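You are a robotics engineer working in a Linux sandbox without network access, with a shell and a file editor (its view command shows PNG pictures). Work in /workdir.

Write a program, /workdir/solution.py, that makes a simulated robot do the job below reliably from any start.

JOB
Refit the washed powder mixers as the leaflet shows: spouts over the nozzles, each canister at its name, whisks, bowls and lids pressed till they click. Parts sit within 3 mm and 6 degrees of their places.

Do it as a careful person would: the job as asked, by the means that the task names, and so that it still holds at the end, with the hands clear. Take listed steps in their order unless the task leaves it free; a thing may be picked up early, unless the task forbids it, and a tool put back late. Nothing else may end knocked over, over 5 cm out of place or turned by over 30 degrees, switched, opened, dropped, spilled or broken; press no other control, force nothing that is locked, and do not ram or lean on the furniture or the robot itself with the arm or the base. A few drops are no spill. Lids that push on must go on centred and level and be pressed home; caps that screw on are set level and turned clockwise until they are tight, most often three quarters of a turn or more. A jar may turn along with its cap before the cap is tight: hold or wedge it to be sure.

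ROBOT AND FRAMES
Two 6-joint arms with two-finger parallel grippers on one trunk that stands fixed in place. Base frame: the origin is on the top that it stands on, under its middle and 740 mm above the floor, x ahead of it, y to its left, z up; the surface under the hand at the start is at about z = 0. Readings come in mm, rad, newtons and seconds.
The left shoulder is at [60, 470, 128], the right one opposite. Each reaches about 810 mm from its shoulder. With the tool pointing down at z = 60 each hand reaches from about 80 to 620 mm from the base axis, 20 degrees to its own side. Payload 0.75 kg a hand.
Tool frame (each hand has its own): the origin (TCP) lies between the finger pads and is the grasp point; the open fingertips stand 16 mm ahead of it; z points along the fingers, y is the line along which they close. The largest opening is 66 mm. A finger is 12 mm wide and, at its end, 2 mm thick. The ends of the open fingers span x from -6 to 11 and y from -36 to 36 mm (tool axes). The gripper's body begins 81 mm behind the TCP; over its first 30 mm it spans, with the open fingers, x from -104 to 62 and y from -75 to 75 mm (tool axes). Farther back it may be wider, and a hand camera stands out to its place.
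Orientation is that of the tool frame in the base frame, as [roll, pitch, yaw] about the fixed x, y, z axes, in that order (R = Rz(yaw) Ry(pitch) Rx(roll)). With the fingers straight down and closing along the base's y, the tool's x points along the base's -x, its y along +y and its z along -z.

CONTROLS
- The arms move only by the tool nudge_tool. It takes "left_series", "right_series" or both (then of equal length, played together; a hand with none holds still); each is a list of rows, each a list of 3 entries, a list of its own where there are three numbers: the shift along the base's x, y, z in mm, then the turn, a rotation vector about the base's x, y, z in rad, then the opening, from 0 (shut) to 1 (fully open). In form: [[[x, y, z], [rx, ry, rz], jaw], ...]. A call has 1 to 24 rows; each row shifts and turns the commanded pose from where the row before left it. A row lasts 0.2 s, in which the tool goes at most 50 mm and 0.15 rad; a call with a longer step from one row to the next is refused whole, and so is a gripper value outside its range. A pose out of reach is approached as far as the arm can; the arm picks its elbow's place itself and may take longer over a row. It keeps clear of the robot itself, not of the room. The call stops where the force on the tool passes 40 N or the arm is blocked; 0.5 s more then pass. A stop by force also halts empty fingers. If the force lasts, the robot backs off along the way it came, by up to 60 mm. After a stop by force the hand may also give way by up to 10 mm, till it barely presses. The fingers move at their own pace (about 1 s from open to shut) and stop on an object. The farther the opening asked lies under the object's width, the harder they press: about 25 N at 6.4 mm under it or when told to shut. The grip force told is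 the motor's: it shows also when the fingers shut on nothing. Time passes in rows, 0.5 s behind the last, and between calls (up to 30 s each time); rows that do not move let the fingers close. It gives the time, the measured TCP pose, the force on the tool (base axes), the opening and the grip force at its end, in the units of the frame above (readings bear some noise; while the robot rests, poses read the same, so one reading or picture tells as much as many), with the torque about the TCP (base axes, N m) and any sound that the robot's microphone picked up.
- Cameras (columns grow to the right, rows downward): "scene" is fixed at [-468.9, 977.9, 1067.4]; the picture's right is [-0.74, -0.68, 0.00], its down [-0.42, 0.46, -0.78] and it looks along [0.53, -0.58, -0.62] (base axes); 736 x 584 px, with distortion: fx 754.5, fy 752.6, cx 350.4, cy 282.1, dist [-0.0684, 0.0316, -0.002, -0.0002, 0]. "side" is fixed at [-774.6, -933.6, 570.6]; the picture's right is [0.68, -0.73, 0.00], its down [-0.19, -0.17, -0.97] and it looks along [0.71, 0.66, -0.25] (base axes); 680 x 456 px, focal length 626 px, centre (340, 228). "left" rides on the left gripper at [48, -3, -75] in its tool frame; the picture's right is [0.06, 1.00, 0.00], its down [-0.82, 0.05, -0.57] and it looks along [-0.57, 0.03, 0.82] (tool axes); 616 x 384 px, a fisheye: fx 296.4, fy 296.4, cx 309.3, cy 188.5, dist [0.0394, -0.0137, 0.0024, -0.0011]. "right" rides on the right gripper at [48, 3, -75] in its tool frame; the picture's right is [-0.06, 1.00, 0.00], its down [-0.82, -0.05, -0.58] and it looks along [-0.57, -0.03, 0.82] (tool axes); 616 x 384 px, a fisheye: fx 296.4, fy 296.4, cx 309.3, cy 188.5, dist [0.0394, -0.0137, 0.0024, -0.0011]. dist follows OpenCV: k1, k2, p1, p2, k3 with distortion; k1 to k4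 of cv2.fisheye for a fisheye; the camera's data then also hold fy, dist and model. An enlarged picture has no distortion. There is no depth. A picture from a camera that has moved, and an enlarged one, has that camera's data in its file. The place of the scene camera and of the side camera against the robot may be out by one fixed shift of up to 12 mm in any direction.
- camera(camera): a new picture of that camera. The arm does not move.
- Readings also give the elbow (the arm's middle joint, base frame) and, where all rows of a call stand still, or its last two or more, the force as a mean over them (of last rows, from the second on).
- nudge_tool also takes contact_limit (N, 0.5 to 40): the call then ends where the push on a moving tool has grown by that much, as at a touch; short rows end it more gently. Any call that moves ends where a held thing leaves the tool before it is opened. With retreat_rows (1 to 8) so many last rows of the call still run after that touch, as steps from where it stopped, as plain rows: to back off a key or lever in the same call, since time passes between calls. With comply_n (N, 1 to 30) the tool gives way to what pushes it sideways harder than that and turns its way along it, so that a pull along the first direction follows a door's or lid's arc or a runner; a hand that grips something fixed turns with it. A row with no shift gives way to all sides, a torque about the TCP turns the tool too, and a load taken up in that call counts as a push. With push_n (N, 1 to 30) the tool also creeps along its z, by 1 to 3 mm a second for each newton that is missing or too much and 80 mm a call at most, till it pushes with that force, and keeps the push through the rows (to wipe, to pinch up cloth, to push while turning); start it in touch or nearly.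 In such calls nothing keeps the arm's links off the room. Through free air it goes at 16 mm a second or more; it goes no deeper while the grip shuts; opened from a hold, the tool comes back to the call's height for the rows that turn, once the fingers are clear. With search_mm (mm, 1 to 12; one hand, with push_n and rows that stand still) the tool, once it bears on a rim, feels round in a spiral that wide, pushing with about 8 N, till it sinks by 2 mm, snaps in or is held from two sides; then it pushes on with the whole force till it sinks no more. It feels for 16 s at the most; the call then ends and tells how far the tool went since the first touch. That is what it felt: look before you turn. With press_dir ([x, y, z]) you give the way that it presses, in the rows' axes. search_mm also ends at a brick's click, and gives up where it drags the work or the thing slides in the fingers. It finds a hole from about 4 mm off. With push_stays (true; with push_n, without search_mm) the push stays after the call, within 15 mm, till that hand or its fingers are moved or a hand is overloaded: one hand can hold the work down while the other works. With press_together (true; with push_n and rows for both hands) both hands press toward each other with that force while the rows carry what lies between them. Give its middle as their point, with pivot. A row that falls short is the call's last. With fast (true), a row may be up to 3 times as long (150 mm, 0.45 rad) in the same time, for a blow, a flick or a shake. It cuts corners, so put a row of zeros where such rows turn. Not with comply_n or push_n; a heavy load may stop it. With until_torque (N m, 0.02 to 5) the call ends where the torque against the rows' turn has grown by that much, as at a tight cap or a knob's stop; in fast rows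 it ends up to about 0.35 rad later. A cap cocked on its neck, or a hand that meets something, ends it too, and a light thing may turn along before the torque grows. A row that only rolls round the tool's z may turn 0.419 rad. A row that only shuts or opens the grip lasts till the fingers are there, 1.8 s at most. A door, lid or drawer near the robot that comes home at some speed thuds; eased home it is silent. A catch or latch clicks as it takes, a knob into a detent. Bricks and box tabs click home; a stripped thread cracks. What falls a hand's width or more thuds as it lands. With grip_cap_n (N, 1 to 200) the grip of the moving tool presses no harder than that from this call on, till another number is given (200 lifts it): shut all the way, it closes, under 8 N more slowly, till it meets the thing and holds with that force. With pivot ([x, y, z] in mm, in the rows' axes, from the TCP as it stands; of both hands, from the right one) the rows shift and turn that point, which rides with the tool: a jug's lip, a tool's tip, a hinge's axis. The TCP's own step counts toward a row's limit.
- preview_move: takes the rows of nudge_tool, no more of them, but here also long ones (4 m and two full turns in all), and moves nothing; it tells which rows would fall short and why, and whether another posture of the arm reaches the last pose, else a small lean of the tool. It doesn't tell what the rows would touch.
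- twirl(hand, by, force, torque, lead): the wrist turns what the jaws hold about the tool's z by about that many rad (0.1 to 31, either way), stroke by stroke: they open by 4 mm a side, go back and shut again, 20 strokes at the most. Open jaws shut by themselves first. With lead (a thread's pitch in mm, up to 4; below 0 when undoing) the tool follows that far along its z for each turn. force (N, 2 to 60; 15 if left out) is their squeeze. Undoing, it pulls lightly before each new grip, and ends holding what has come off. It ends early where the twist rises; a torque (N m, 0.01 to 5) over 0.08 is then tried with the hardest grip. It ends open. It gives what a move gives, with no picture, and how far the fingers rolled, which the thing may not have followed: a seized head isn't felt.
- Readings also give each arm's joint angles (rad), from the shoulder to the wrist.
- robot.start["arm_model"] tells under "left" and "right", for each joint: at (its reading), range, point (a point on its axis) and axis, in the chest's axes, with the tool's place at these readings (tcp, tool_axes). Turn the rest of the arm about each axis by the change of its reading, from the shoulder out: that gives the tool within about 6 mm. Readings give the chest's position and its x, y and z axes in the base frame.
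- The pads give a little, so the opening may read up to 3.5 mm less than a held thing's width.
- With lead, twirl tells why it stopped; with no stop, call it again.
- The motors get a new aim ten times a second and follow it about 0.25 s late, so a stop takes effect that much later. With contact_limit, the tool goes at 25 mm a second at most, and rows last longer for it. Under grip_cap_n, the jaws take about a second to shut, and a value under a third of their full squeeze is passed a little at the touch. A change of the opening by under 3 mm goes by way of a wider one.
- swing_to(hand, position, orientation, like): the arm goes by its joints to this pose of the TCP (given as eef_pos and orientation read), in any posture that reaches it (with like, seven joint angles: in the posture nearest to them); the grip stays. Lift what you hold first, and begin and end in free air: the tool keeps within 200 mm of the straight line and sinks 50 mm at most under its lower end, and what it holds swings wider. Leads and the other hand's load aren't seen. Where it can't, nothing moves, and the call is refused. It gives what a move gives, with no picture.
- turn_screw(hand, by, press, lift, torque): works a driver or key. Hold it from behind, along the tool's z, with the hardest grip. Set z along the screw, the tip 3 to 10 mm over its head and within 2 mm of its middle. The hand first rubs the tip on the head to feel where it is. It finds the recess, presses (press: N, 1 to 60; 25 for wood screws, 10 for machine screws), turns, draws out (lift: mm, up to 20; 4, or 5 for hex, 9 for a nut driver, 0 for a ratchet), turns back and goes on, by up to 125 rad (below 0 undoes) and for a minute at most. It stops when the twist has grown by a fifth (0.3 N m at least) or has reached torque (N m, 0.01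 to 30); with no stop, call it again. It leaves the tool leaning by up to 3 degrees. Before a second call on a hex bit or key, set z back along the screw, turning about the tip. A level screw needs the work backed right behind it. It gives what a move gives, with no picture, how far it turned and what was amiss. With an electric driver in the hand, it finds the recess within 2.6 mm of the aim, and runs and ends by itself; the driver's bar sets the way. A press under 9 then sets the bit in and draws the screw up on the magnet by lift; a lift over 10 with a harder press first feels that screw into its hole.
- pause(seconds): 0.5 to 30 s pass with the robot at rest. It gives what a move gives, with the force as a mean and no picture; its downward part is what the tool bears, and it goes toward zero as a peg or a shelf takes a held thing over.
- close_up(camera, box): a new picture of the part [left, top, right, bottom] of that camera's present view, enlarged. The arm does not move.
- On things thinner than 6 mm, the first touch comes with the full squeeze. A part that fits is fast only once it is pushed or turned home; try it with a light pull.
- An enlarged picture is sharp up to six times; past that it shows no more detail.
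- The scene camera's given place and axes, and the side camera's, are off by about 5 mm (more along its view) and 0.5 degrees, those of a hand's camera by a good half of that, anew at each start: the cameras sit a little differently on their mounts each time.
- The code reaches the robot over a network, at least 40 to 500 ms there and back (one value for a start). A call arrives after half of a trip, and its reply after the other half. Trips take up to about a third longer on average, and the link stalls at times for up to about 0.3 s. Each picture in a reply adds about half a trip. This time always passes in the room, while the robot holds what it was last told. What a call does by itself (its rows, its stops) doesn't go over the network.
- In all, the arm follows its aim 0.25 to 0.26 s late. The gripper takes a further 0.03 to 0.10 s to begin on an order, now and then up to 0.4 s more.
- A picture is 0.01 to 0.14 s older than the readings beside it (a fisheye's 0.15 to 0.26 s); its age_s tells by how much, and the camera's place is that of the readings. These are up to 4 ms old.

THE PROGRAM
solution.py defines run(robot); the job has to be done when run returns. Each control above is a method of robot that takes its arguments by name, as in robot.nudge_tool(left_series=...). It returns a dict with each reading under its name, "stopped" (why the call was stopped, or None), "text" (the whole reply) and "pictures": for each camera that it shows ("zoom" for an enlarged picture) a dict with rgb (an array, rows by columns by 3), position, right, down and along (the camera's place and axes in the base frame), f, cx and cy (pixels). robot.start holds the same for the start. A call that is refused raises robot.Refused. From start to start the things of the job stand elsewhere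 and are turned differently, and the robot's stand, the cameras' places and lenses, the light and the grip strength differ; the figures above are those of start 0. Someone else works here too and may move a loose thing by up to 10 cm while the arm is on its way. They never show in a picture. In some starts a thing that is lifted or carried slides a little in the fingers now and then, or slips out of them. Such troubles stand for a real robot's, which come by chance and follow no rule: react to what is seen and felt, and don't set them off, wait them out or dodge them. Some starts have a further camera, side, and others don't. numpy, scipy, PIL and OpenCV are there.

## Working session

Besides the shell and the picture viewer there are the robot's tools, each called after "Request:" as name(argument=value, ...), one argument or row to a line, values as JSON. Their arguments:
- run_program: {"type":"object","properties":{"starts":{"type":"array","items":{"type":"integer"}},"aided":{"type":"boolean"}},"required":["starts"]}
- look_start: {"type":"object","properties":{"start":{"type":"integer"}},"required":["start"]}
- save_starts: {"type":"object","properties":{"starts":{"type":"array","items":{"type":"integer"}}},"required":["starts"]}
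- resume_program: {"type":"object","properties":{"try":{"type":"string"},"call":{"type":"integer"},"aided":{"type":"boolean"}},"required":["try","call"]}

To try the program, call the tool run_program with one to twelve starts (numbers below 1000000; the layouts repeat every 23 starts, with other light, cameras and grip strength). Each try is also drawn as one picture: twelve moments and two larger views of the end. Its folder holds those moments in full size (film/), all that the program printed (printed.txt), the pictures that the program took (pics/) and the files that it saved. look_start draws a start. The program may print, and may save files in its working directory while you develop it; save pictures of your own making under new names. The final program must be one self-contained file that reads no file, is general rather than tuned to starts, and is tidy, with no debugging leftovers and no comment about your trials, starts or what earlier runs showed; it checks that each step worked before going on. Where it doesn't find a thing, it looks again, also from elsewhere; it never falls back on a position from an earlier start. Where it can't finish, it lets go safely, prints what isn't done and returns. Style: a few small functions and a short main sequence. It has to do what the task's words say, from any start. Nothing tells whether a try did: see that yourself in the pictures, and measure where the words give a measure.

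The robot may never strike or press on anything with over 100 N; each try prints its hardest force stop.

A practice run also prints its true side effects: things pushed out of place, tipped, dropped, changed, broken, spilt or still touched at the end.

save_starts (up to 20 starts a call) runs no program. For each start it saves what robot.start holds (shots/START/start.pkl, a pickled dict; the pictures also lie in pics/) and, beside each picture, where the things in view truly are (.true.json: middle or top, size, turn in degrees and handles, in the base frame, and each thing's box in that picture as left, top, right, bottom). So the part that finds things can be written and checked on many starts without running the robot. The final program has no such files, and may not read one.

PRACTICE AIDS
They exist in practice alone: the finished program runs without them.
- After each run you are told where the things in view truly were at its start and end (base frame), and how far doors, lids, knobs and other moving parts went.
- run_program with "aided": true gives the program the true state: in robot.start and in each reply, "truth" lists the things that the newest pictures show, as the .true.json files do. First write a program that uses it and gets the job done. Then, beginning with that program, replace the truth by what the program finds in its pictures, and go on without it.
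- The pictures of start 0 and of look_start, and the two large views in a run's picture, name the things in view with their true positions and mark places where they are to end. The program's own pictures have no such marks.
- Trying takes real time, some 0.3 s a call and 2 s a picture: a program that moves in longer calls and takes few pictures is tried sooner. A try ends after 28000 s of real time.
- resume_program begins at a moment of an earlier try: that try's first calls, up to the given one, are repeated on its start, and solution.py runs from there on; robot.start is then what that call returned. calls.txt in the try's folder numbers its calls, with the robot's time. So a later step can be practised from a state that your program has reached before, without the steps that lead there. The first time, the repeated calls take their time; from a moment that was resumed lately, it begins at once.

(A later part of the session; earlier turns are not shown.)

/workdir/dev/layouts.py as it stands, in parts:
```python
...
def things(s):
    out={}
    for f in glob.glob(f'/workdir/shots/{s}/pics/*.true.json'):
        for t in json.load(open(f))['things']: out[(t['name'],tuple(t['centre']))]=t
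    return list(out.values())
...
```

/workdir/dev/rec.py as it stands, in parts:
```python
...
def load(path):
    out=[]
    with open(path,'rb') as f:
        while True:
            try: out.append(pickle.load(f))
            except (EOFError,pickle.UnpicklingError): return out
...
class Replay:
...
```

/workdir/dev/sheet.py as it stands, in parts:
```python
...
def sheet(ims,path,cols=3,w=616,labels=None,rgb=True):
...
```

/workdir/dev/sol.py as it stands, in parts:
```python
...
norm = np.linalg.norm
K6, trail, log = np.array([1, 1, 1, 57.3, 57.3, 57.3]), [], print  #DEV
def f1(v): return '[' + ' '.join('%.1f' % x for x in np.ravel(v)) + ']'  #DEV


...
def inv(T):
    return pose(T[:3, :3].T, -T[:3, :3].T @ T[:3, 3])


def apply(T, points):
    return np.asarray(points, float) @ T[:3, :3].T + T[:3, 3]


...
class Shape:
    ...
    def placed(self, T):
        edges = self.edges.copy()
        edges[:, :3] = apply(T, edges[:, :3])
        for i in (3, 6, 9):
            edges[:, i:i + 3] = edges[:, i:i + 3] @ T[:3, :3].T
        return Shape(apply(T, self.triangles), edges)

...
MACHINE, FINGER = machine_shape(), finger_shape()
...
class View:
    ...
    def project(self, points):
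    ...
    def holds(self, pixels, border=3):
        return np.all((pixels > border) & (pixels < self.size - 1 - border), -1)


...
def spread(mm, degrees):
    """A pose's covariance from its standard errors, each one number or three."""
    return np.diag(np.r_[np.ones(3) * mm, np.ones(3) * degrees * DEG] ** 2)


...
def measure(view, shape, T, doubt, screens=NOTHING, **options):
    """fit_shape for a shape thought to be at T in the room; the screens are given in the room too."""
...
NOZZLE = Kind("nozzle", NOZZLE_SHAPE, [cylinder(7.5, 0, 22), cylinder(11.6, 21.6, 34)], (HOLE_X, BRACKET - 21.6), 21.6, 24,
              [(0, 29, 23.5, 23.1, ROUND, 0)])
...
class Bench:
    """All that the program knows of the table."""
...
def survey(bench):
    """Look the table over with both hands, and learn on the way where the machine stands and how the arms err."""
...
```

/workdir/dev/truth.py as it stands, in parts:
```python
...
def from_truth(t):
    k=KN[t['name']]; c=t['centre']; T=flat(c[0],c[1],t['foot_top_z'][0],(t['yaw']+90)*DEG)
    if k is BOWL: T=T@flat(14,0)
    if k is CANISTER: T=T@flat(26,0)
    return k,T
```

Request:
run_program(
  starts=[1,2,3,4,7,8,11,13,16,19,22,10],
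)

```text
start 1: the program ran to its end; ended at 94 s after 38 calls; force stops 0; side effects: none; picture: runs/019_start1/film.png
truly, at the start (base frame, mm): bowl seal middle [294.0, 315.0, 5.0], turned -62.0 degrees; drink nozzle middle [327.0, -162.0, 21.0], turned -81.0 degrees; steam trap middle [514.0, 278.0, 10.0], turned 89.0 degrees; matcha canister middle [330.0, -487.0, 50.0], turned -122.0 degrees; bowl seal middle [436.0, 223.0, 5.0], turned 85.0 degrees; drink nozzle middle [235.0, -189.0, 25.0], turned -167.0 degrees; steam trap middle [64.0, 172.0, 10.0], turned 67.0 degrees; cocoa canister middle [442.0, 425.0, 50.0], turned -176.0 degrees; whisk wheel middle [324.0, 120.0, 13.0], turned -131.0 degrees; mixer bowl middle [366.0, -243.0, 31.0], turned -78.0 degrees; canister lid middle [575.0, -120.0, 14.0], turned -42.0 degrees; whisk wheel middle [552.0, 8.0, 13.0], turned 84.0 degrees; mixer bowl middle [345.0, -357.0, 31.0], turned -88.0 degrees; canister lid middle [535.0, 109.0, 14.0], turned -173.0 degrees; nozzle stand middle [213.0, -182.0, 11.0], turned -79.0 degrees
truly, at the end (base frame, mm): bowl seal middle [294.0, 315.0, 5.0], turned -62.0 degrees; drink nozzle middle [327.0, -162.0, 21.0], turned -81.0 degrees; steam trap middle [514.0, 278.0, 10.0], turned 89.0 degrees; matcha canister middle [330.0, -487.0, 50.0], turned -122.0 degrees; bowl seal middle [436.0, 223.0, 5.0], turned 85.0 degrees; drink nozzle middle [235.0, -189.0, 25.0], turned -167.0 degrees; steam trap middle [64.0, 172.0, 10.0], turned 67.0 degrees; cocoa canister middle [442.0, 425.0, 50.0], turned -176.0 degrees; whisk wheel middle [324.0, 120.0, 13.0], turned -131.0 degrees; mixer bowl middle [366.0, -243.0, 31.0], turned -78.0 degrees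; canister lid middle [575.0, -120.0, 14.0], turned -42.0 degrees; whisk wheel middle [552.0, 8.0, 13.0], turned 84.0 degrees; mixer bowl middle [345.0, -357.0, 31.0], turned -88.0 degrees; canister lid middle [535.0, 109.0, 14.0], turned -173.0 degrees; nozzle stand middle [213.0, -182.0, 11.0], turned -79.0 degrees

start 2: the program ran to its end; ended at 94 s after 38 calls; force stops 0; side effects: none; picture: runs/019_start2/film.png
truly, at the start (base frame, mm): bowl seal middle [119.0, 31.0, 5.0], turned 50.0 degrees; drink nozzle middle [202.0, -65.0, 17.0], turned -50.0 degrees; steam trap middle [583.0, 98.0, 10.0], turned -92.0 degrees; matcha canister middle [263.0, -412.0, 50.0], turned -56.0 degrees; bowl seal middle [227.0, 317.0, 5.0], turned -112.0 degrees; drink nozzle middle [149.0, -200.0, 25.0], turned -99.0 degrees; steam trap middle [222.0, 410.0, 10.0], turned -175.0 degrees; cocoa canister middle [376.0, 432.0, 50.0], turned 59.0 degrees; whisk wheel middle [121.0, -64.0, 13.0], turned -37.0 degrees; mixer bowl middle [382.0, -111.0, 31.0], turned -11.0 degrees; canister lid middle [540.0, -137.0, 14.0], turned -9.0 degrees; whisk wheel middle [59.0, 306.0, 13.0], turned -174.0 degrees; mixer bowl middle [274.0, -158.0, 31.0], turned -131.0 degrees; canister lid middle [370.0, 246.0, 14.0], turned -2.0 degrees; nozzle stand middle [153.0, -174.0, 11.0], turned -99.0 degrees
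truly, at the end (base frame, mm): bowl seal middle [119.0, 31.0, 5.0], turned 50.0 degrees; drink nozzle middle [202.0, -65.0, 17.0], turned -50.0 degrees; steam trap middle [583.0, 98.0, 10.0], turned -92.0 degrees; matcha canister middle [263.0, -412.0, 50.0], turned -56.0 degrees; bowl seal middle [227.0, 317.0, 5.0], turned -112.0 degrees; drink nozzle middle [149.0, -200.0, 25.0], turned -99.0 degrees; steam trap middle [222.0, 410.0, 10.0], turned -175.0 degrees; cocoa canister middle [376.0, 432.0, 50.0], turned 59.0 degrees; whisk wheel middle [121.0, -64.0, 13.0], turned -37.0 degrees; mixer bowl middle [382.0, -111.0, 31.0], turned -11.0 degrees; canister lid middle [540.0, -137.0, 14.0], turned -9.0 degrees; whisk wheel middle [59.0, 306.0, 13.0], turned -174.0 degrees; mixer bowl middle [274.0, -158.0, 31.0], turned -131.0 degrees; canister lid middle [370.0, 246.0, 14.0], turned -2.0 degrees; mixer leaflet middle [622.0, 420.0, 133.0], turned -91.0 degrees

start 3: the program ran to its end; ended at 81 s after 37 calls; force stops 0; side effects: none; picture: runs/019_start3/film.png
truly, at the start (base frame, mm): bowl seal middle [100.0, -110.0, 5.0], turned 89.0 degrees; drink nozzle middle [101.0, -108.0, 14.0], turned -14.0 degrees; steam trap middle [548.0, 5.0, 10.0], turned 177.0 degrees; matcha canister middle [326.0, -449.0, 50.0], turned 116.0 degrees; bowl seal middle [245.0, 328.0, 5.0], turned -108.0 degrees; drink nozzle middle [84.0, -221.0, 17.0], turned -133.0 degrees; steam trap middle [201.0, 130.0, 10.0], turned 133.0 degrees; cocoa canister middle [419.0, 393.0, 50.0], turned -117.0 degrees; whisk wheel middle [234.0, -64.0, 13.0], turned 120.0 degrees; mixer bowl middle [364.0, -189.0, 31.0], turned 105.0 degrees; canister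 lid middle [554.0, -229.0, 14.0], turned -11.0 degrees; whisk wheel middle [265.0, 420.0, 13.0], turned -54.0 degrees; mixer bowl middle [371.0, -320.0, 31.0], turned -76.0 degrees; canister lid middle [443.0, 225.0, 14.0], turned 159.0 degrees; nozzle stand middle [255.0, -215.0, 11.0], turned -90.0 degrees
truly, at the end (base frame, mm): bowl seal middle [100.0, -110.0, 5.0], turned 89.0 degrees; drink nozzle middle [101.0, -108.0, 14.0], turned -14.0 degrees; steam trap middle [548.0, 5.0, 10.0], turned 177.0 degrees; matcha canister middle [326.0, -449.0, 50.0], turned 116.0 degrees; bowl seal middle [245.0, 328.0, 5.0], turned -108.0 degrees; drink nozzle middle [84.0, -221.0, 17.0], turned -133.0 degrees; steam trap middle [201.0, 130.0, 10.0], turned 133.0 degrees; cocoa canister middle [419.0, 393.0, 50.0], turned -117.0 degrees; whisk wheel middle [234.0, -64.0, 13.0], turned 120.0 degrees; mixer bowl middle [364.0, -189.0, 31.0], turned 105.0 degrees; canister lid middle [554.0, -229.0, 14.0], turned -11.0 degrees; whisk wheel middle [265.0, 420.0, 13.0], turned -54.0 degrees; mixer bowl middle [371.0, -320.0, 31.0], turned -76.0 degrees; canister lid middle [443.0, 225.0, 14.0], turned 159.0 degrees; nozzle stand middle [255.0, -215.0, 11.0], turned -90.0 degrees; mixer leaflet middle [646.0, 287.0, 133.0], turned -90.0 degrees

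start 4: the program ran to its end; ended at 102 s after 38 calls; force stops 0; side effects: none; picture: runs/019_start4/film.png
truly, at the start (base frame, mm): bowl seal middle [229.0, 270.0, 5.0], turned 104.0 degrees; drink nozzle middle [243.0, -238.0, 17.0], turned 56.0 degrees; steam trap middle [20.0, 135.0, 10.0], turned 95.0 degrees; matcha canister middle [461.0, -354.0, 50.0], turned -142.0 degrees; bowl seal middle [359.0, 192.0, 5.0], turned -161.0 degrees; drink nozzle middle [117.0, -135.0, 25.0], turned 119.0 degrees; steam trap middle [347.0, 271.0, 10.0], turned -99.0 degrees; cocoa canister middle [215.0, 474.0, 50.0], turned 178.0 degrees; whisk wheel middle [155.0, 49.0, 13.0], turned 48.0 degrees; mixer bowl middle [297.0, -91.0, 31.0], turned -103.0 degrees; canister lid middle [557.0, -113.0, 14.0], turned -48.0 degrees; whisk wheel middle [401.0, 389.0, 13.0], turned 142.0 degrees; mixer bowl middle [359.0, -207.0, 31.0], turned -104.0 degrees; canister lid middle [463.0, 240.0, 14.0], turned 175.0 degrees; nozzle stand middle [101.0, -97.0, 11.0], turned -87.0 degrees
truly, at the end (base frame, mm): bowl seal middle [229.0, 270.0, 5.0], turned 104.0 degrees; drink nozzle middle [243.0, -238.0, 17.0], turned 56.0 degrees; steam trap middle [20.0, 135.0, 10.0], turned 95.0 degrees; matcha canister middle [461.0, -354.0, 50.0], turned -142.0 degrees; bowl seal middle [359.0, 192.0, 5.0], turned -161.0 degrees; drink nozzle middle [117.0, -135.0, 25.0], turned 119.0 degrees; steam trap middle [347.0, 271.0, 10.0], turned -99.0 degrees; cocoa canister middle [215.0, 474.0, 50.0], turned 178.0 degrees; whisk wheel middle [155.0, 49.0, 13.0], turned 48.0 degrees; mixer bowl middle [297.0, -91.0, 31.0], turned -103.0 degrees; canister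 lid middle [557.0, -113.0, 14.0], turned -48.0 degrees; whisk wheel middle [401.0, 389.0, 13.0], turned 142.0 degrees; mixer bowl middle [359.0, -207.0, 31.0], turned -104.0 degrees; canister lid middle [463.0, 240.0, 14.0], turned 175.0 degrees; mixer leaflet middle [626.0, 393.0, 133.0], turned -89.0 degrees

start 7: the program ran to its end; ended at 75 s after 36 calls; force stops 0; side effects: none; picture: runs/019_start7/film.png
truly, at the start (base frame, mm): bowl seal middle [126.0, 87.0, 5.0], turned -163.0 degrees; drink nozzle middle [117.0, -87.0, 25.0], turned 17.0 degrees; steam trap middle [158.0, 192.0, 10.0], turned 92.0 degrees; matcha canister middle [367.0, -354.0, 50.0], turned -89.0 degrees; bowl seal middle [362.0, 226.0, 5.0], turned 129.0 degrees; drink nozzle middle [111.0, -215.0, 17.0], turned -95.0 degrees; steam trap middle [253.0, 225.0, 10.0], turned 45.0 degrees; cocoa canister middle [421.0, 424.0, 50.0], turned 123.0 degrees; whisk wheel middle [535.0, 17.0, 13.0], turned 159.0 degrees; mixer bowl middle [262.0, -132.0, 31.0], turned -94.0 degrees; canister lid middle [546.0, -112.0, 14.0], turned 142.0 degrees; whisk wheel middle [218.0, 435.0, 13.0], turned 109.0 degrees; mixer bowl middle [333.0, -241.0, 31.0], turned -112.0 degrees; canister lid middle [474.0, 194.0, 14.0], turned -171.0 degrees; nozzle stand middle [111.0, -86.0, 11.0], turned -59.0 degrees
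truly, at the end (base frame, mm): bowl seal middle [126.0, 87.0, 5.0], turned -163.0 degrees; drink nozzle middle [117.0, -87.0, 25.0], turned 17.0 degrees; steam trap middle [158.0, 192.0, 10.0], turned 92.0 degrees; matcha canister middle [367.0, -354.0, 50.0], turned -89.0 degrees; bowl seal middle [362.0, 226.0, 5.0], turned 129.0 degrees; drink nozzle middle [111.0, -215.0, 17.0], turned -95.0 degrees; steam trap middle [253.0, 225.0, 10.0], turned 45.0 degrees; cocoa canister middle [421.0, 424.0, 50.0], turned 123.0 degrees; whisk wheel middle [535.0, 17.0, 13.0], turned 159.0 degrees; mixer bowl middle [262.0, -132.0, 31.0], turned -94.0 degrees; canister lid middle [546.0, -112.0, 14.0], turned 142.0 degrees; whisk wheel middle [218.0, 435.0, 13.0], turned 109.0 degrees; mixer bowl middle [333.0, -241.0, 31.0], turned -112.0 degrees; canister lid middle [474.0, 194.0, 14.0], turned -171.0 degrees; mixer leaflet middle [638.0, 414.0, 133.0], turned -90.0 degrees

start 8: the program ran to its end; ended at 101 s after 38 calls; force stops 0; side effects: none; picture: runs/019_start8/film.png
truly, at the start (base frame, mm): bowl seal middle [335.0, 375.0, 5.0], turned 35.0 degrees; drink nozzle middle [201.0, -85.0, 17.0], turned -171.0 degrees; steam trap middle [204.0, 80.0, 10.0], turned -175.0 degrees; matcha canister middle [394.0, -412.0, 50.0], turned 74.0 degrees; bowl seal middle [578.0, 67.0, 5.0], turned -177.0 degrees; drink nozzle middle [125.0, -209.0, 17.0], turned -148.0 degrees; steam trap middle [465.0, 383.0, 10.0], turned 3.0 degrees; cocoa canister middle [333.0, 456.0, 50.0], turned -92.0 degrees; whisk wheel middle [295.0, 165.0, 13.0], turned -164.0 degrees; mixer bowl middle [359.0, -174.0, 31.0], turned 179.0 degrees; canister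 lid middle [590.0, -43.0, 14.0], turned 34.0 degrees; whisk wheel middle [362.0, 228.0, 13.0], turned 137.0 degrees; mixer bowl middle [403.0, -301.0, 31.0], turned -96.0 degrees; canister lid middle [505.0, 239.0, 14.0], turned -1.0 degrees; nozzle stand middle [255.0, -215.0, 11.0], turned -90.0 degrees
truly, at the end (base frame, mm): bowl seal middle [335.0, 375.0, 5.0], turned 35.0 degrees; drink nozzle middle [201.0, -85.0, 17.0], turned -171.0 degrees; steam trap middle [204.0, 80.0, 10.0], turned -175.0 degrees; matcha canister middle [394.0, -412.0, 50.0], turned 74.0 degrees; bowl seal middle [578.0, 67.0, 5.0], turned -177.0 degrees; drink nozzle middle [125.0, -209.0, 17.0], turned -148.0 degrees; steam trap middle [465.0, 383.0, 10.0], turned 3.0 degrees; cocoa canister middle [333.0, 456.0, 50.0], turned -92.0 degrees; whisk wheel middle [295.0, 165.0, 13.0], turned -164.0 degrees; mixer bowl middle [359.0, -174.0, 31.0], turned 179.0 degrees; canister lid middle [590.0, -43.0, 14.0], turned 34.0 degrees; whisk wheel middle [362.0, 228.0, 13.0], turned 137.0 degrees; mixer bowl middle [403.0, -301.0, 31.0], turned -96.0 degrees; canister lid middle [505.0, 239.0, 14.0], turned -1.0 degrees; nozzle stand middle [255.0, -215.0, 11.0], turned -90.0 degrees; mixer leaflet middle [661.0, 340.0, 133.0], turned -91.0 degrees

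start 11: the program ran to its end; ended at 91 s after 42 calls; force stops 0; side effects: none; picture: runs/019_start11/film.png
truly, at the start (base frame, mm): bowl seal middle [194.0, 10.0, 5.0], turned -2.0 degrees; drink nozzle middle [142.0, -196.0, 17.0], turned -90.0 degrees; steam trap middle [330.0, 203.0, 10.0], turned 112.0 degrees; matcha canister middle [294.0, -445.0, 50.0], turned -145.0 degrees; bowl seal middle [179.0, 84.0, 5.0], turned 106.0 degrees; drink nozzle middle [267.0, -265.0, 25.0], turned -17.0 degrees; steam trap middle [503.0, 372.0, 10.0], turned 177.0 degrees; cocoa canister middle [306.0, 426.0, 50.0], turned -23.0 degrees; whisk wheel middle [169.0, -85.0, 13.0], turned 9.0 degrees; mixer bowl middle [375.0, -157.0, 31.0], turned -157.0 degrees; canister lid middle [609.0, -144.0, 14.0], turned 89.0 degrees; whisk wheel middle [419.0, 322.0, 13.0], turned -137.0 degrees; mixer bowl middle [388.0, -296.0, 31.0], turned -115.0 degrees; canister lid middle [501.0, 214.0, 14.0], turned -6.0 degrees; nozzle stand middle [264.0, -216.0, 11.0], turned -83.0 degrees; mixer leaflet middle [682.0, 328.0, 133.0], turned -90.0 degrees
truly, at the end (base frame, mm): bowl seal middle [194.0, 10.0, 5.0], turned -2.0 degrees; drink nozzle middle [142.0, -196.0, 17.0], turned -90.0 degrees; steam trap middle [330.0, 203.0, 10.0], turned 112.0 degrees; matcha canister middle [294.0, -445.0, 50.0], turned -145.0 degrees; bowl seal middle [179.0, 84.0, 5.0], turned 106.0 degrees; drink nozzle middle [267.0, -265.0, 25.0], turned -17.0 degrees; steam trap middle [503.0, 372.0, 10.0], turned 177.0 degrees; cocoa canister middle [306.0, 426.0, 50.0], turned -23.0 degrees; whisk wheel middle [169.0, -85.0, 13.0], turned 9.0 degrees; mixer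 bowl middle [375.0, -157.0, 31.0], turned -157.0 degrees; canister lid middle [609.0, -144.0, 14.0], turned 89.0 degrees; whisk wheel middle [419.0, 322.0, 13.0], turned -137.0 degrees; mixer bowl middle [388.0, -296.0, 31.0], turned -115.0 degrees; canister lid middle [501.0, 214.0, 14.0], turned -6.0 degrees; nozzle stand middle [264.0, -216.0, 11.0], turned -83.0 degrees; mixer leaflet middle [682.0, 328.0, 133.0], turned -90.0 degrees

start 13: the program ran to its end; ended at 88 s after 43 calls; force stops 0; side effects: none; picture: runs/019_start13/film.png
truly, at the start (base frame, mm): bowl seal middle [118.0, -143.0, 5.0], turned 119.0 degrees; drink nozzle middle [244.0, -173.0, 25.0], turned 85.0 degrees; steam trap middle [202.0, 495.0, 10.0], turned 145.0 degrees; matcha canister middle [452.0, -311.0, 50.0], turned 0.0 degrees; bowl seal middle [121.0, 111.0, 5.0], turned 3.0 degrees; drink nozzle middle [219.0, -92.0, 17.0], turned 162.0 degrees; steam trap middle [262.0, 258.0, 10.0], turned -96.0 degrees; cocoa canister middle [297.0, 373.0, 50.0], turned 82.0 degrees; whisk wheel middle [185.0, 119.0, 13.0], turned 115.0 degrees; mixer bowl middle [342.0, -113.0, 31.0], turned 65.0 degrees; canister lid middle [542.0, -50.0, 14.0], turned 92.0 degrees; whisk wheel middle [45.0, 334.0, 13.0], turned 108.0 degrees; mixer bowl middle [347.0, -214.0, 31.0], turned -100.0 degrees; canister lid middle [446.0, 309.0, 14.0], turned 13.0 degrees; nozzle stand middle [238.0, -178.0, 11.0], turned -87.0 degrees
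truly, at the end (base frame, mm): bowl seal middle [118.0, -143.0, 5.0], turned 119.0 degrees; drink nozzle middle [244.0, -173.0, 25.0], turned 85.0 degrees; steam trap middle [202.0, 495.0, 10.0], turned 145.0 degrees; matcha canister middle [452.0, -311.0, 50.0], turned 0.0 degrees; bowl seal middle [121.0, 111.0, 5.0], turned 3.0 degrees; drink nozzle middle [219.0, -92.0, 17.0], turned 162.0 degrees; steam trap middle [262.0, 258.0, 10.0], turned -96.0 degrees; cocoa canister middle [297.0, 373.0, 50.0], turned 82.0 degrees; whisk wheel middle [185.0, 119.0, 13.0], turned 115.0 degrees; mixer bowl middle [342.0, -113.0, 31.0], turned 65.0 degrees; canister lid middle [542.0, -50.0, 14.0], turned 92.0 degrees; whisk wheel middle [45.0, 334.0, 13.0], turned 108.0 degrees; mixer bowl middle [347.0, -214.0, 31.0], turned -100.0 degrees; canister lid middle [446.0, 309.0, 14.0], turned 13.0 degrees; mixer leaflet middle [627.0, 320.0, 133.0], turned -93.0 degrees; nozzle stand middle [238.0, -178.0, 11.0], turned -87.0 degrees

start 16: the program ran to its end; ended at 88 s after 39 calls; force stops 0; side effects: none; picture: runs/019_start16/film.png
truly, at the start (base frame, mm): bowl seal middle [405.0, 311.0, 5.0], turned 152.0 degrees; drink nozzle middle [242.0, -78.0, 10.0], turned 77.0 degrees; steam trap middle [572.0, 35.0, 10.0], turned 146.0 degrees; matcha canister middle [311.0, -376.0, 50.0], turned -1.0 degrees; bowl seal middle [198.0, 38.0, 5.0], turned -113.0 degrees; drink nozzle middle [233.0, -276.0, 10.0], turned -137.0 degrees; steam trap middle [104.0, 107.0, 10.0], turned 179.0 degrees; cocoa canister middle [302.0, 509.0, 50.0], turned 136.0 degrees; whisk wheel middle [416.0, 214.0, 13.0], turned 85.0 degrees; mixer bowl middle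 [347.0, -112.0, 31.0], turned -165.0 degrees; canister lid middle [565.0, -133.0, 14.0], turned -80.0 degrees; whisk wheel middle [283.0, 302.0, 13.0], turned 148.0 degrees; mixer bowl middle [429.0, -267.0, 31.0], turned -79.0 degrees; canister lid middle [471.0, 407.0, 14.0], turned 58.0 degrees; nozzle stand middle [224.0, -205.0, 11.0], turned -76.0 degrees
truly, at the end (base frame, mm): bowl seal middle [405.0, 311.0, 5.0], turned 152.0 degrees; drink nozzle middle [242.0, -78.0, 10.0], turned 77.0 degrees; steam trap middle [572.0, 35.0, 10.0], turned 146.0 degrees; matcha canister middle [311.0, -376.0, 50.0], turned -1.0 degrees; bowl seal middle [198.0, 38.0, 5.0], turned -113.0 degrees; drink nozzle middle [233.0, -276.0, 10.0], turned -137.0 degrees; steam trap middle [104.0, 107.0, 10.0], turned 179.0 degrees; cocoa canister middle [302.0, 509.0, 50.0], turned 136.0 degrees; whisk wheel middle [416.0, 214.0, 13.0], turned 85.0 degrees; mixer bowl middle [347.0, -112.0, 31.0], turned -165.0 degrees; canister lid middle [565.0, -133.0, 14.0], turned -80.0 degrees; whisk wheel middle [283.0, 302.0, 13.0], turned 148.0 degrees; mixer bowl middle [429.0, -267.0, 31.0], turned -79.0 degrees; canister lid middle [471.0, 407.0, 14.0], turned 58.0 degrees; nozzle stand middle [224.0, -205.0, 11.0], turned -76.0 degrees; mixer leaflet middle [679.0, 395.0, 133.0], turned -90.0 degrees

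start 19: the program ran to its end; ended at 81 s after 37 calls; force stops 0; side effects: none; picture: runs/019_start19/film.png
truly, at the start (base frame, mm): bowl seal middle [242.0, 168.0, 5.0], turned 76.0 degrees; drink nozzle middle [259.0, -115.0, 17.0], turned 79.0 degrees; steam trap middle [563.0, -14.0, 10.0], turned -157.0 degrees; matcha canister middle [362.0, -449.0, 50.0], turned 77.0 degrees; bowl seal middle [109.0, 232.0, 5.0], turned -132.0 degrees; drink nozzle middle [159.0, -159.0, 17.0], turned 47.0 degrees; steam trap middle [268.0, 271.0, 10.0], turned 24.0 degrees; cocoa canister middle [282.0, 463.0, 50.0], turned -46.0 degrees; whisk wheel middle [529.0, 126.0, 13.0], turned 144.0 degrees; mixer bowl middle [363.0, -196.0, 31.0], turned -82.0 degrees; canister lid middle [539.0, -224.0, 14.0], turned -34.0 degrees; whisk wheel middle [153.0, 103.0, 13.0], turned -8.0 degrees; mixer bowl middle [351.0, -302.0, 31.0], turned -166.0 degrees; canister lid middle [449.0, 368.0, 14.0], turned -160.0 degrees; nozzle stand middle [255.0, -215.0, 11.0], turned -90.0 degrees; mixer leaflet middle [679.0, 345.0, 133.0], turned -90.0 degrees
truly, at the end (base frame, mm): bowl seal middle [242.0, 168.0, 5.0], turned 76.0 degrees; drink nozzle middle [259.0, -115.0, 17.0], turned 79.0 degrees; steam trap middle [563.0, -14.0, 10.0], turned -157.0 degrees; matcha canister middle [362.0, -449.0, 50.0], turned 77.0 degrees; bowl seal middle [109.0, 232.0, 5.0], turned -132.0 degrees; drink nozzle middle [159.0, -159.0, 17.0], turned 47.0 degrees; steam trap middle [268.0, 271.0, 10.0], turned 24.0 degrees; cocoa canister middle [282.0, 463.0, 50.0], turned -46.0 degrees; whisk wheel middle [529.0, 126.0, 13.0], turned 144.0 degrees; mixer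 bowl middle [363.0, -196.0, 31.0], turned -82.0 degrees; canister lid middle [539.0, -224.0, 14.0], turned -34.0 degrees; whisk wheel middle [153.0, 103.0, 13.0], turned -8.0 degrees; mixer bowl middle [351.0, -302.0, 31.0], turned -166.0 degrees; canister lid middle [449.0, 368.0, 14.0], turned -160.0 degrees; nozzle stand middle [255.0, -215.0, 11.0], turned -90.0 degrees

start 22: the program ran to its end; ended at 80 s after 35 calls; force stops 0; side effects: none; picture: runs/019_start22/film.png
truly, at the start (base frame, mm): bowl seal middle [326.0, 386.0, 5.0], turned 119.0 degrees; drink nozzle middle [200.0, -80.0, 17.0], turned -49.0 degrees; steam trap middle [319.0, 252.0, 10.0], turned -57.0 degrees; matcha canister middle [251.0, -369.0, 50.0], turned -62.0 degrees; bowl seal middle [122.0, 125.0, 5.0], turned 50.0 degrees; drink nozzle middle [142.0, -50.0, 25.0], turned 97.0 degrees; steam trap middle [503.0, 155.0, 10.0], turned -68.0 degrees; cocoa canister middle [311.0, 514.0, 50.0], turned -89.0 degrees; whisk wheel middle [143.0, 194.0, 13.0], turned 139.0 degrees; mixer bowl middle [381.0, -125.0, 31.0], turned -22.0 degrees; canister lid middle [556.0, 37.0, 14.0], turned 145.0 degrees; whisk wheel middle [137.0, 268.0, 13.0], turned -68.0 degrees; mixer bowl middle [265.0, -211.0, 31.0], turned -105.0 degrees; canister lid middle [441.0, 297.0, 14.0], turned 6.0 degrees; nozzle stand middle [124.0, -41.0, 11.0], turned -108.0 degrees
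truly, at the end (base frame, mm): bowl seal middle [326.0, 386.0, 5.0], turned 119.0 degrees; drink nozzle middle [200.0, -80.0, 17.0], turned -49.0 degrees; steam trap middle [319.0, 252.0, 10.0], turned -57.0 degrees; matcha canister middle [251.0, -369.0, 50.0], turned -62.0 degrees; bowl seal middle [122.0, 125.0, 5.0], turned 50.0 degrees; drink nozzle middle [142.0, -50.0, 25.0], turned 97.0 degrees; steam trap middle [503.0, 155.0, 10.0], turned -68.0 degrees; cocoa canister middle [311.0, 514.0, 50.0], turned -89.0 degrees; whisk wheel middle [143.0, 194.0, 13.0], turned 139.0 degrees; mixer bowl middle [381.0, -125.0, 31.0], turned -22.0 degrees; canister lid middle [556.0, 37.0, 14.0], turned 145.0 degrees; whisk wheel middle [137.0, 268.0, 13.0], turned -68.0 degrees; mixer bowl middle [265.0, -211.0, 31.0], turned -105.0 degrees; canister lid middle [441.0, 297.0, 14.0], turned 6.0 degrees; mixer leaflet middle [630.0, 427.0, 133.0], turned -90.0 degrees

start 10: the program ran to its end; ended at 80 s after 37 calls; force stops 0; side effects: none; picture: runs/019_start10/film.png
truly, at the start (base frame, mm): bowl seal middle [113.0, -6.0, 5.0], turned -138.0 degrees; drink nozzle middle [195.0, -176.0, 17.0], turned 46.0 degrees; steam trap middle [190.0, 374.0, 10.0], turned 71.0 degrees; matcha canister middle [309.0, -500.0, 50.0], turned 62.0 degrees; bowl seal middle [360.0, 157.0, 5.0], turned 90.0 degrees; drink nozzle middle [248.0, -246.0, 17.0], turned -139.0 degrees; steam trap middle [440.0, 248.0, 10.0], turned -87.0 degrees; cocoa canister middle [187.0, 245.0, 50.0], turned -58.0 degrees; whisk wheel middle [124.0, -132.0, 13.0], turned 52.0 degrees; mixer bowl middle [338.0, -239.0, 31.0], turned -90.0 degrees; canister lid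 middle [589.0, -166.0, 14.0], turned -77.0 degrees; whisk wheel middle [488.0, 341.0, 13.0], turned -8.0 degrees; mixer bowl middle [337.0, -337.0, 31.0], turned -94.0 degrees; canister lid middle [466.0, 142.0, 14.0], turned -3.0 degrees; nozzle stand middle [205.0, -265.0, 11.0], turned -90.0 degrees; mixer leaflet middle [629.0, 295.0, 133.0], turned -90.0 degrees
truly, at the end (base frame, mm): bowl seal middle [113.0, -6.0, 5.0], turned -138.0 degrees; drink nozzle middle [195.0, -176.0, 17.0], turned 46.0 degrees; steam trap middle [190.0, 374.0, 10.0], turned 71.0 degrees; matcha canister middle [309.0, -500.0, 50.0], turned 62.0 degrees; bowl seal middle [360.0, 157.0, 5.0], turned 90.0 degrees; drink nozzle middle [248.0, -246.0, 17.0], turned -139.0 degrees; steam trap middle [440.0, 248.0, 10.0], turned -87.0 degrees; cocoa canister middle [187.0, 245.0, 50.0], turned -58.0 degrees; whisk wheel middle [124.0, -132.0, 13.0], turned 52.0 degrees; mixer bowl middle [338.0, -239.0, 31.0], turned -90.0 degrees; canister lid middle [589.0, -166.0, 14.0], turned -77.0 degrees; whisk wheel middle [488.0, 341.0, 13.0], turned -8.0 degrees; mixer bowl middle [337.0, -337.0, 31.0], turned -94.0 degrees; canister lid middle [466.0, 142.0, 14.0], turned -3.0 degrees; nozzle stand middle [205.0, -265.0, 11.0], turned -90.0 degrees; mixer leaflet middle [629.0, 295.0, 133.0], turned -90.0 degrees
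```

```bash
cd /workdir; ls runs | tail -13 | tr '\n' ' '; for d in runs/02*_start{1,3}; do cat $d/log.txt; done; grep -c 'NO FIT' runs/0{19,2,3}*/log.txt | tr '\n' ' '; grep -h real runs/0{19,2,3}*/log.txt | tr '\n' ' '
```

```text
018_start0 019_start1 019_start10 019_start11 019_start13 019_start16 019_start19 019_start2 019_start22 019_start3 019_start4 019_start7 019_start8 runs/019_start1/log.txt:2 runs/019_start10/log.txt:1 runs/019_start11/log.txt:2 runs/019_start13/log.txt:1 runs/019_start16/log.txt:1 runs/019_start19/log.txt:1 runs/019_start2/log.txt:2 runs/019_start22/log.txt:2 runs/019_start3/log.txt:2 runs/019_start4/log.txt:2 runs/019_start7/log.txt:2 runs/019_start8/log.txt:2 real 122.58739185333252 38 real 95.76584482192993 37 real 99.08529591560364 42 real 101.9993269443512 43 real 118.53448033332825 39 real 114.45294284820557 37 real 97.27382731437683 38 real 87.88991785049438 35 real 91.51740717887878 37 real 114.64877724647522 38 real 116.65644311904907 36 real 109.31894302368164 38 cat: 'runs/02*_start1/log.txt': No such file or directory
cat: 'runs/02*_start3/log.txt': No such file or directory
grep: runs/02*/log.txt: No such file or directory
grep: runs/03*/log.txt: No such file or directory
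grep: runs/02*/log.txt: No such file or directory
grep: runs/03*/log.txt: No such file or directory
```

```bash
cd /workdir; cat runs/019_start1/log.txt runs/019_start22/log.txt; grep -h 'NO FIT' runs/019*/log.txt | tr '\n' ';'
```

```text
left 5 sup 0.76 n 2654 [0.0 0.0 0.6 -1.1 1.8 0.0] M [338.8 -37.9 -0.0] cam [198.5 249.4 360.9] [0.4 -0.7 -0.5]
left 7 sup 0.72 n 2271 [-3.8 -1.3 -2.8 1.2 -0.6 0.3] M [318.6 -49.0 -0.0] cam [327.6 151.6 342.5] [-0.0 -0.7 -0.8]
left 9 sup 0.78 n 2165 [0.9 -1.2 0.8 -0.1 -0.6 0.3] M [315.6 -49.4 -0.0] cam [178.0 -1.3 349.8] [0.6 0.1 -0.8]
left 11 sup 0.82 n 932 [0.1 1.4 0.1 0.3 -0.0 0.1] M [315.3 -49.9 0.0] cam [149.0 85.9 367.7] [0.2 0.1 -1.0]
left 14 sup 0.79 n 1237 [0.3 0.3 0.1 0.0 -0.0 -0.1] M [315.3 -50.0 0.0] cam [170.2 297.5 376.9] [-0.2 -0.1 -1.0]
left 17 NO FIT sup 0.00 n 0
left 19 sup 0.84 n 473 [0.8 -1.6 0.3 -0.3 0.0 -0.0] M [315.2 -49.7 0.0] cam [418.6 189.1 404.8] [0.3 0.1 -1.0]
right 23 sup 0.76 n 2659 [-9.0 0.3 -1.5 0.4 1.2 0.7] M [319.1 -47.9 0.0] cam [197.4 -248.8 362.8] [0.4 0.7 -0.6]
right 25 sup 0.76 n 1859 [0.2 -0.6 -2.6 0.1 0.2 0.2] M [317.0 -49.0 0.0] cam [327.3 -152.3 344.6] [-0.0 0.7 -0.7]
right 27 sup 0.74 n 2551 [0.3 0.7 0.8 0.1 -0.5 0.0] M [316.5 -49.5 0.0] cam [178.0 1.3 348.0] [0.6 -0.1 -0.8]
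right 29 sup 0.77 n 1280 [0.1 0.4 0.3 -0.1 -0.1 0.1] M [316.7 -49.5 0.0] cam [149.7 -84.2 369.0] [0.2 -0.1 -1.0]
right 32 sup 0.73 n 1909 [-0.7 0.1 -0.2 0.2 0.0 0.0] M [316.8 -49.3 -0.0] cam [170.7 -299.2 376.8] [-0.2 0.1 -1.0]
right 35 NO FIT sup 0.00 n 0
right 37 sup 0.76 n 1355 [0.8 -0.5 -0.3 -0.1 0.0 -0.1] M [316.8 -49.6 0.0] cam [420.6 -189.3 404.9] [0.3 -0.0 -0.9]
real 122.58739185333252 38
left 5 sup 0.75 n 2377 [0.0 0.0 0.8 -0.1 0.7 0.0] M [271.5 49.6 0.0] cam [202.5 245.4 365.3] [0.4 -0.7 -0.5]
left 7 sup 0.76 n 1501 [-0.3 -0.6 -3.9 0.4 -0.5 0.1] M [262.6 51.4 0.0] cam [327.4 153.7 342.6] [-0.0 -0.7 -0.8]
left 9 sup 0.76 n 2307 [0.9 -1.9 0.5 -0.1 -0.4 -0.0] M [261.4 50.9 0.0] cam [178.6 -2.9 348.2] [0.6 0.1 -0.8]
left 11 sup 0.80 n 1634 [-0.3 1.4 -0.2 0.1 -0.0 -0.0] M [261.3 50.7 0.0] cam [148.6 85.3 366.7] [0.2 0.1 -1.0]
left 13 sup 0.78 n 1444 [0.3 -1.0 -1.1 -0.0 0.2 0.2] M [261.5 50.4 0.1] cam [170.6 303.9 378.5] [0.2 0.1 -1.0]
left 15 NO FIT sup 0.00 n 0
left 17 sup 0.80 n 1021 [-0.1 -1.8 0.0 0.1 -0.0 0.1] M [261.9 49.3 0.1] cam [417.7 187.5 402.8] [0.3 0.0 -0.9]
right 21 sup 0.73 n 2707 [2.2 4.4 1.7 0.8 -0.0 0.3] M [263.8 50.2 0.0] cam [194.2 -251.3 366.0] [0.4 0.7 -0.5]
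right 23 sup 0.76 n 2056 [0.3 -1.1 -1.8 -0.4 -0.1 -0.0] M [264.9 50.7 0.0] cam [328.6 -152.8 341.7] [-0.0 0.7 -0.8]
right 25 sup 0.76 n 2035 [0.7 -1.0 -0.4 -0.3 -0.3 -0.0] M [265.2 50.8 0.1] cam [178.5 2.7 346.9] [0.6 -0.1 -0.8]
right 27 sup 0.83 n 1304 [-0.5 2.3 1.5 0.2 -0.0 -0.1] M [264.3 50.7 0.1] cam [149.3 -86.6 370.4] [0.2 -0.1 -1.0]
right 29 sup 0.78 n 1729 [-1.0 1.0 0.4 0.1 0.2 0.1] M [264.2 50.6 0.1] cam [169.8 -302.4 377.7] [0.2 -0.1 -1.0]
right 31 NO FIT sup 0.00 n 0
right 34 sup 0.71 n 1930 [-0.6 -0.3 -0.1 0.1 0.1 -0.2] M [263.7 50.1 0.0] cam [421.6 -182.8 404.6] [0.1 0.3 -1.0]
real 87.88991785049438 35
left 17 NO FIT sup 0.00 n 0;right 35 NO FIT sup 0.00 n 0;right 33 NO FIT sup 0.00 n 0;left 20 NO FIT sup 0.00 n 0;right 38 NO FIT sup 0.00 n 0;right 39 NO FIT sup 0.00 n 0;right 35 NO FIT sup 0.00 n 0;right 33 NO FIT sup 0.00 n 0;left 15 NO FIT sup 0.00 n 0;right 34 NO FIT sup 0.00 n 0;left 15 NO FIT sup 0.00 n 0;right 31 NO FIT sup 0.00 n 0;left 17 NO FIT sup 0.00 n 0;right 33 NO FIT sup 0.00 n 0;left 15 NO FIT sup 0.00 n 0;right 34 NO FIT sup 0.00 n 0;left 17 NO FIT sup 0.00 n 0;right 33 NO FIT sup 0.00 n 0;left 17 NO FIT sup 0.00 n 0;right 35 NO FIT sup 0.00 n 0;
```

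```bash
cd /workdir; cat > dev/surv.py <<'EOF'
"""replay the logged surveys -> dev/surv_N.pkl (bench, views)"""
from tools import *; from rec import *
import sol,glob,os
def get(s,run='019',fresh=False):
    p=f'/workdir/dev/cache/{run}_{s}.pkl'
    if os.path.exists(p) and not fresh: return pickle.load(open(p,'rb'))
    R=Replay(glob.glob(f'/workdir/runs/{run}_start{s}')[0],strict=True); b=Bench(R); old=sol.log; sol.log=lambda *a:None
    views=survey(b); sol.log=old
    for a in b.arms: a.robot=None; a.reading={k:v for k,v in a.reading.items() if k!='pictures'}
    os.makedirs('/workdir/dev/cache',exist_ok=True); pickle.dump((b,views),open(p,'wb')); return b,views
ST=[1,2,3,4,7,8,10,11,13,16,19,22]
if __name__=='__main__':
    for s in ST: b,v=get(s,fresh=True); print(s,f1(b.gauge.machine[:3,3]),end='; ')
    b,v=get(3); sheet([x.rgb for x in v[3:7]+v[10:14]],'pics/a.png',cols=2,w=616)
EOF
rm -f pics/a.png; time python3 dev/surv.py
```

```text
1 [316.8 -49.6 0.0]; 2 [267.1 53.0 -0.2]; 3 [315.6 1.5 0.1]; 4 [265.3 53.1 -0.1]; 7 [262.9 50.5 -0.1]; 8 [316.8 0.8 -0.1]; 10 [263.5 -51.6 0.0]; 11 [305.9 0.6 -0.0]; 13 [268.0 49.6 -0.1]; 16 [321.6 49.1 -0.0]; 19 [319.2 1.7 0.1]; 22 [263.7 50.1 0.0]; 
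real	0m42.669s
user	1m21.268s
sys	0m0.924s
```

View /workdir/pics/a.png

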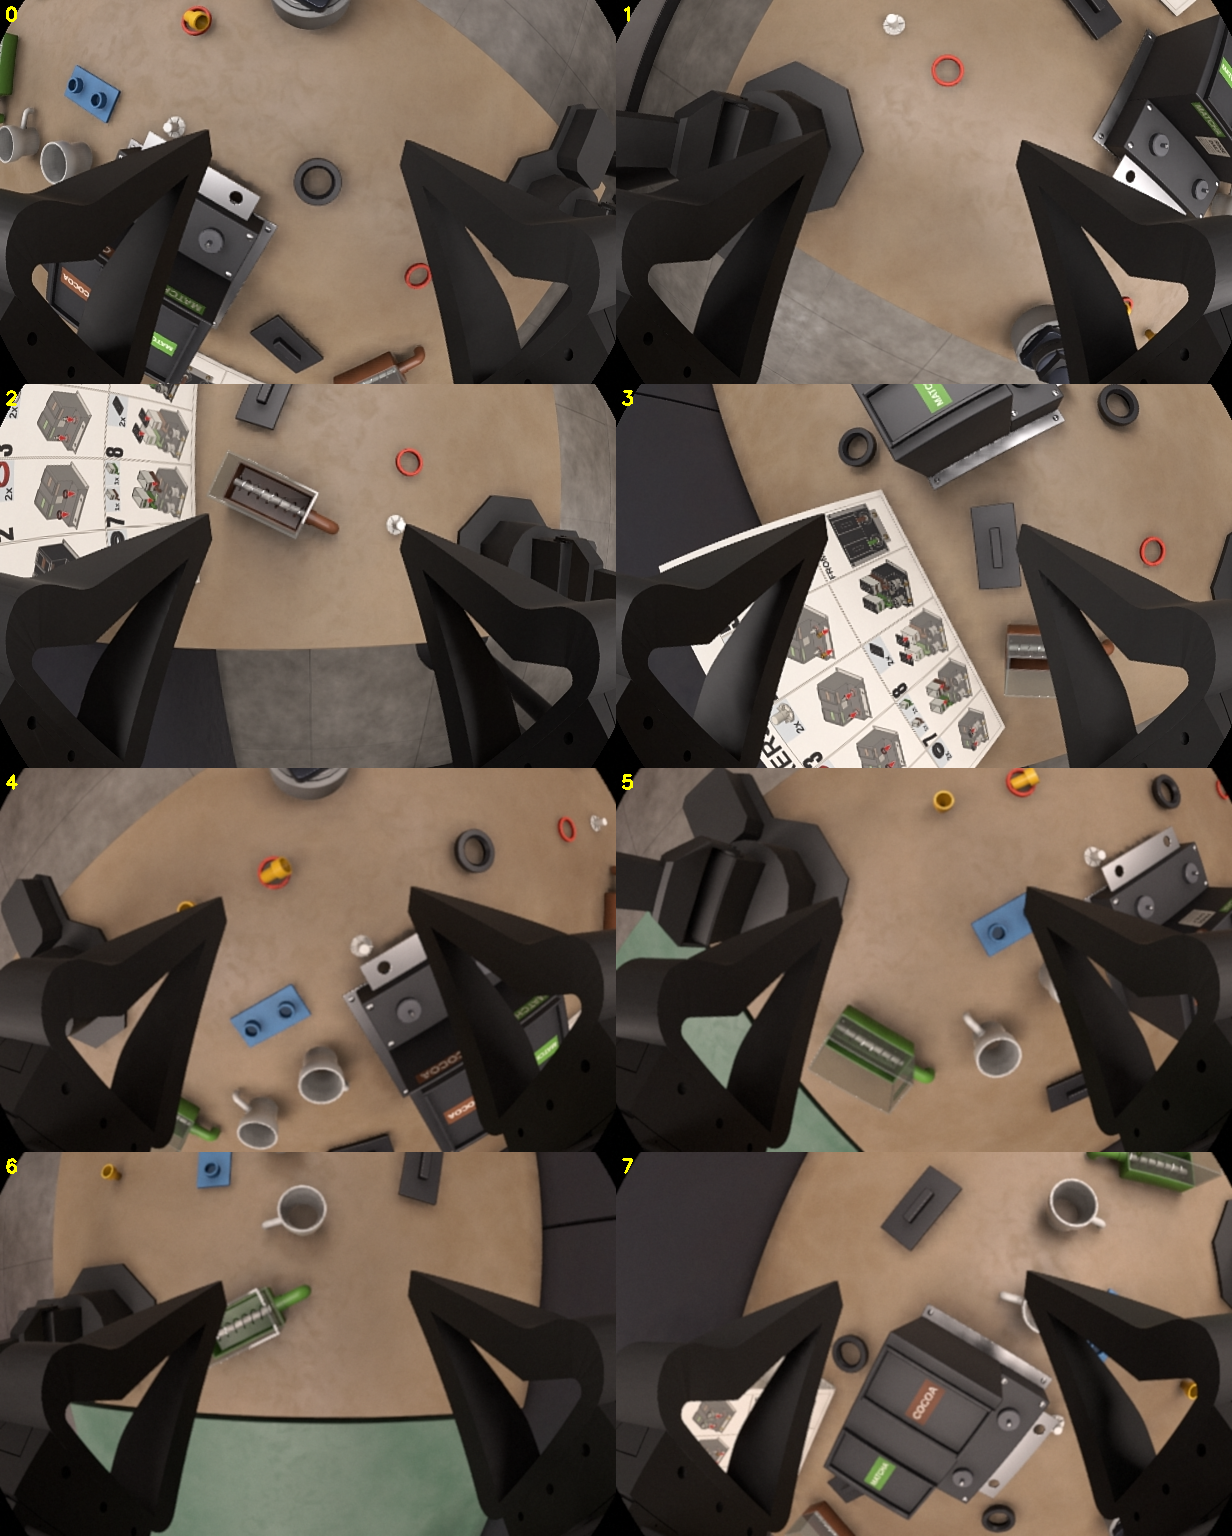

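```bash
cd /workdir
cat > dev/t6.py <<'EOF'
from surv import *; from truth import from_truth; from layouts import things
def cover(view,shape):
    tri=shape.triangles; t=np.linspace(0,1,5,endpoint=False)[:,None]
    rims=(tri[:,:,None]*(1-t)+np.roll(tri,-1,1)[:,:,None]*t).reshape(len(tri),-1,3); m=np.zeros(view.rgb.shape[:2],np.uint8)
    for r in view.project(rims[(rims[...,2]>0).any(1)]): cv2.fillPoly(m,[np.rint(r).astype(np.int32)],1)
    return m
D={}; tabs=[]
for s in ST:
    b,V=get(s)
    for v in V:
        eye=inv(v.camera); blk=cv2.dilate(cover(v,v.screens+MACHINE.placed(eye@b.gauge.machine)),np.ones((9,9)))
        g=np.array([(x,y,0) for x in range(0,560,12) for y in range(-560,560,12)],float); px=v.project(apply(eye,g)); px=np.rint(px[v.holds(px)]).astype(int); px=px[blk[px[:,1],px[:,0]]==0]
        L=np.log(v.rgb+6.); tab=np.median(L[px[:,1],px[:,0]],0); tabs.append(np.r_[tab.mean(),tab[0]-tab[1],tab[2]-tab[1]]); L=L-tab; F=np.dstack([L.mean(2),L[...,0]-L[...,1],L[...,2]-L[...,1]])
        D.setdefault('table',[]).append(F[px[::10,1],px[::10,0]])
        for t in things(s):
            if 'leaf' in t['name'] or 'stand' in t['name']: continue
            k,T=from_truth(t)
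            if norm(T[:3,3]-v.camera[:3,3])>480 or (k is NOZZLE and t['centre'][2]<15): continue
            m=cover(v,k.shape.placed(eye@T))
            if m.sum()<100 or (m*blk).sum()>0: continue
            f=measure(v,k.shape,T,spread(4,1),reach=8,stages=(5,3))
            if f.support<.5: continue
            m=cv2.erode(cover(v,k.shape.placed(eye@f.T)),np.ones((3,3))); x=F[m>0]; D.setdefault(t['name'],[]).append(x[::max(1,len(x)//100)])
print('table abs',np.percentile(tabs,[1,50,99],0).T)
im=np.full((500,1000,3),255,np.uint8); cols=[(150,150,150),(0,0,255),(0,200,255),(0,0,0),(0,160,0),(30,70,140),(255,0,255),(200,200,0),(255,0,0)]
for (n,x),c in zip(D.items(),cols):
    x=np.vstack(x); print('%-16s'%n,c,len(x),*[f1(np.percentile(x[:,i],[5,25,50,75,95])*10) for i in range(3)])
    for p in x[np.random.permutation(len(x))[:1500]]:
        cv2.circle(im,(int(200+p[1]*200),int(150-p[2]*200)),1,c,-1); cv2.circle(im,(int(800+p[0]*130),int(250-(p[1]-p[2])*120)),1,c,-1)
cv2.imwrite('pics/a.png',im)
EOF
rm -f pics/a.png; python3 dev/t6.py
```

```text
table abs [[ 4.71  4.93  5.14]
 [ 0.09  0.14  0.21]
 [-0.24 -0.17 -0.12]]
table            (150, 150, 150) 23798 [-9.2 -1.2 -0.0 0.6 1.6] [-1.4 -0.3 -0.1 0.1 0.3] [-0.4 -0.1 0.1 0.4 1.7]
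steam trap       (0, 0, 255) 6056 [-15.5 -11.3 -8.0 -5.1 -1.7] [-1.4 -1.2 -1.0 -0.6 0.2] [0.2 1.5 1.8 2.0 2.3]
bowl seal        (0, 200, 255) 11557 [-11.8 -6.2 -3.0 -1.5 -0.5] [1.6 5.7 6.6 7.5 10.0] [-1.8 -0.3 0.1 0.3 0.6]
whisk wheel      (0, 0, 0) 8819 [-0.4 2.1 3.8 4.9 6.2] [-1.5 -1.3 -1.2 -1.1 -0.9] [1.1 1.3 1.5 1.6 1.8]
canister lid     (0, 160, 0) 4506 [-11.0 -8.2 -7.0 -5.1 -2.9] [-1.6 -1.3 -1.2 -1.0 -0.5] [1.2 1.8 2.0 2.1 2.4]
mixer bowl       (30, 70, 140) 5763 [-6.6 -3.7 -1.6 1.2 4.8] [-1.5 -1.3 -1.2 -1.0 -0.5] [0.8 1.3 1.5 1.6 1.8]
drink nozzle     (255, 0, 255) 5439 [-13.3 -9.9 -6.2 -0.5 3.0] [-0.5 0.6 1.5 2.2 2.7] [-20.4 -14.7 -7.4 -4.0 -1.4]
cocoa canister   (200, 200, 0) 1393 [-15.3 -9.6 -6.7 -4.3 -1.7] [-0.8 0.3 1.9 2.9 3.5] [-2.3 -1.6 -0.6 0.6 1.2]
matcha canister  (255, 0, 0) 2078 [-13.6 -8.9 -6.0 -3.3 -0.8] [-6.0 -5.0 -3.8 -2.7 -1.6] [-7.3 -6.1 -4.1 -1.7 0.2]
```

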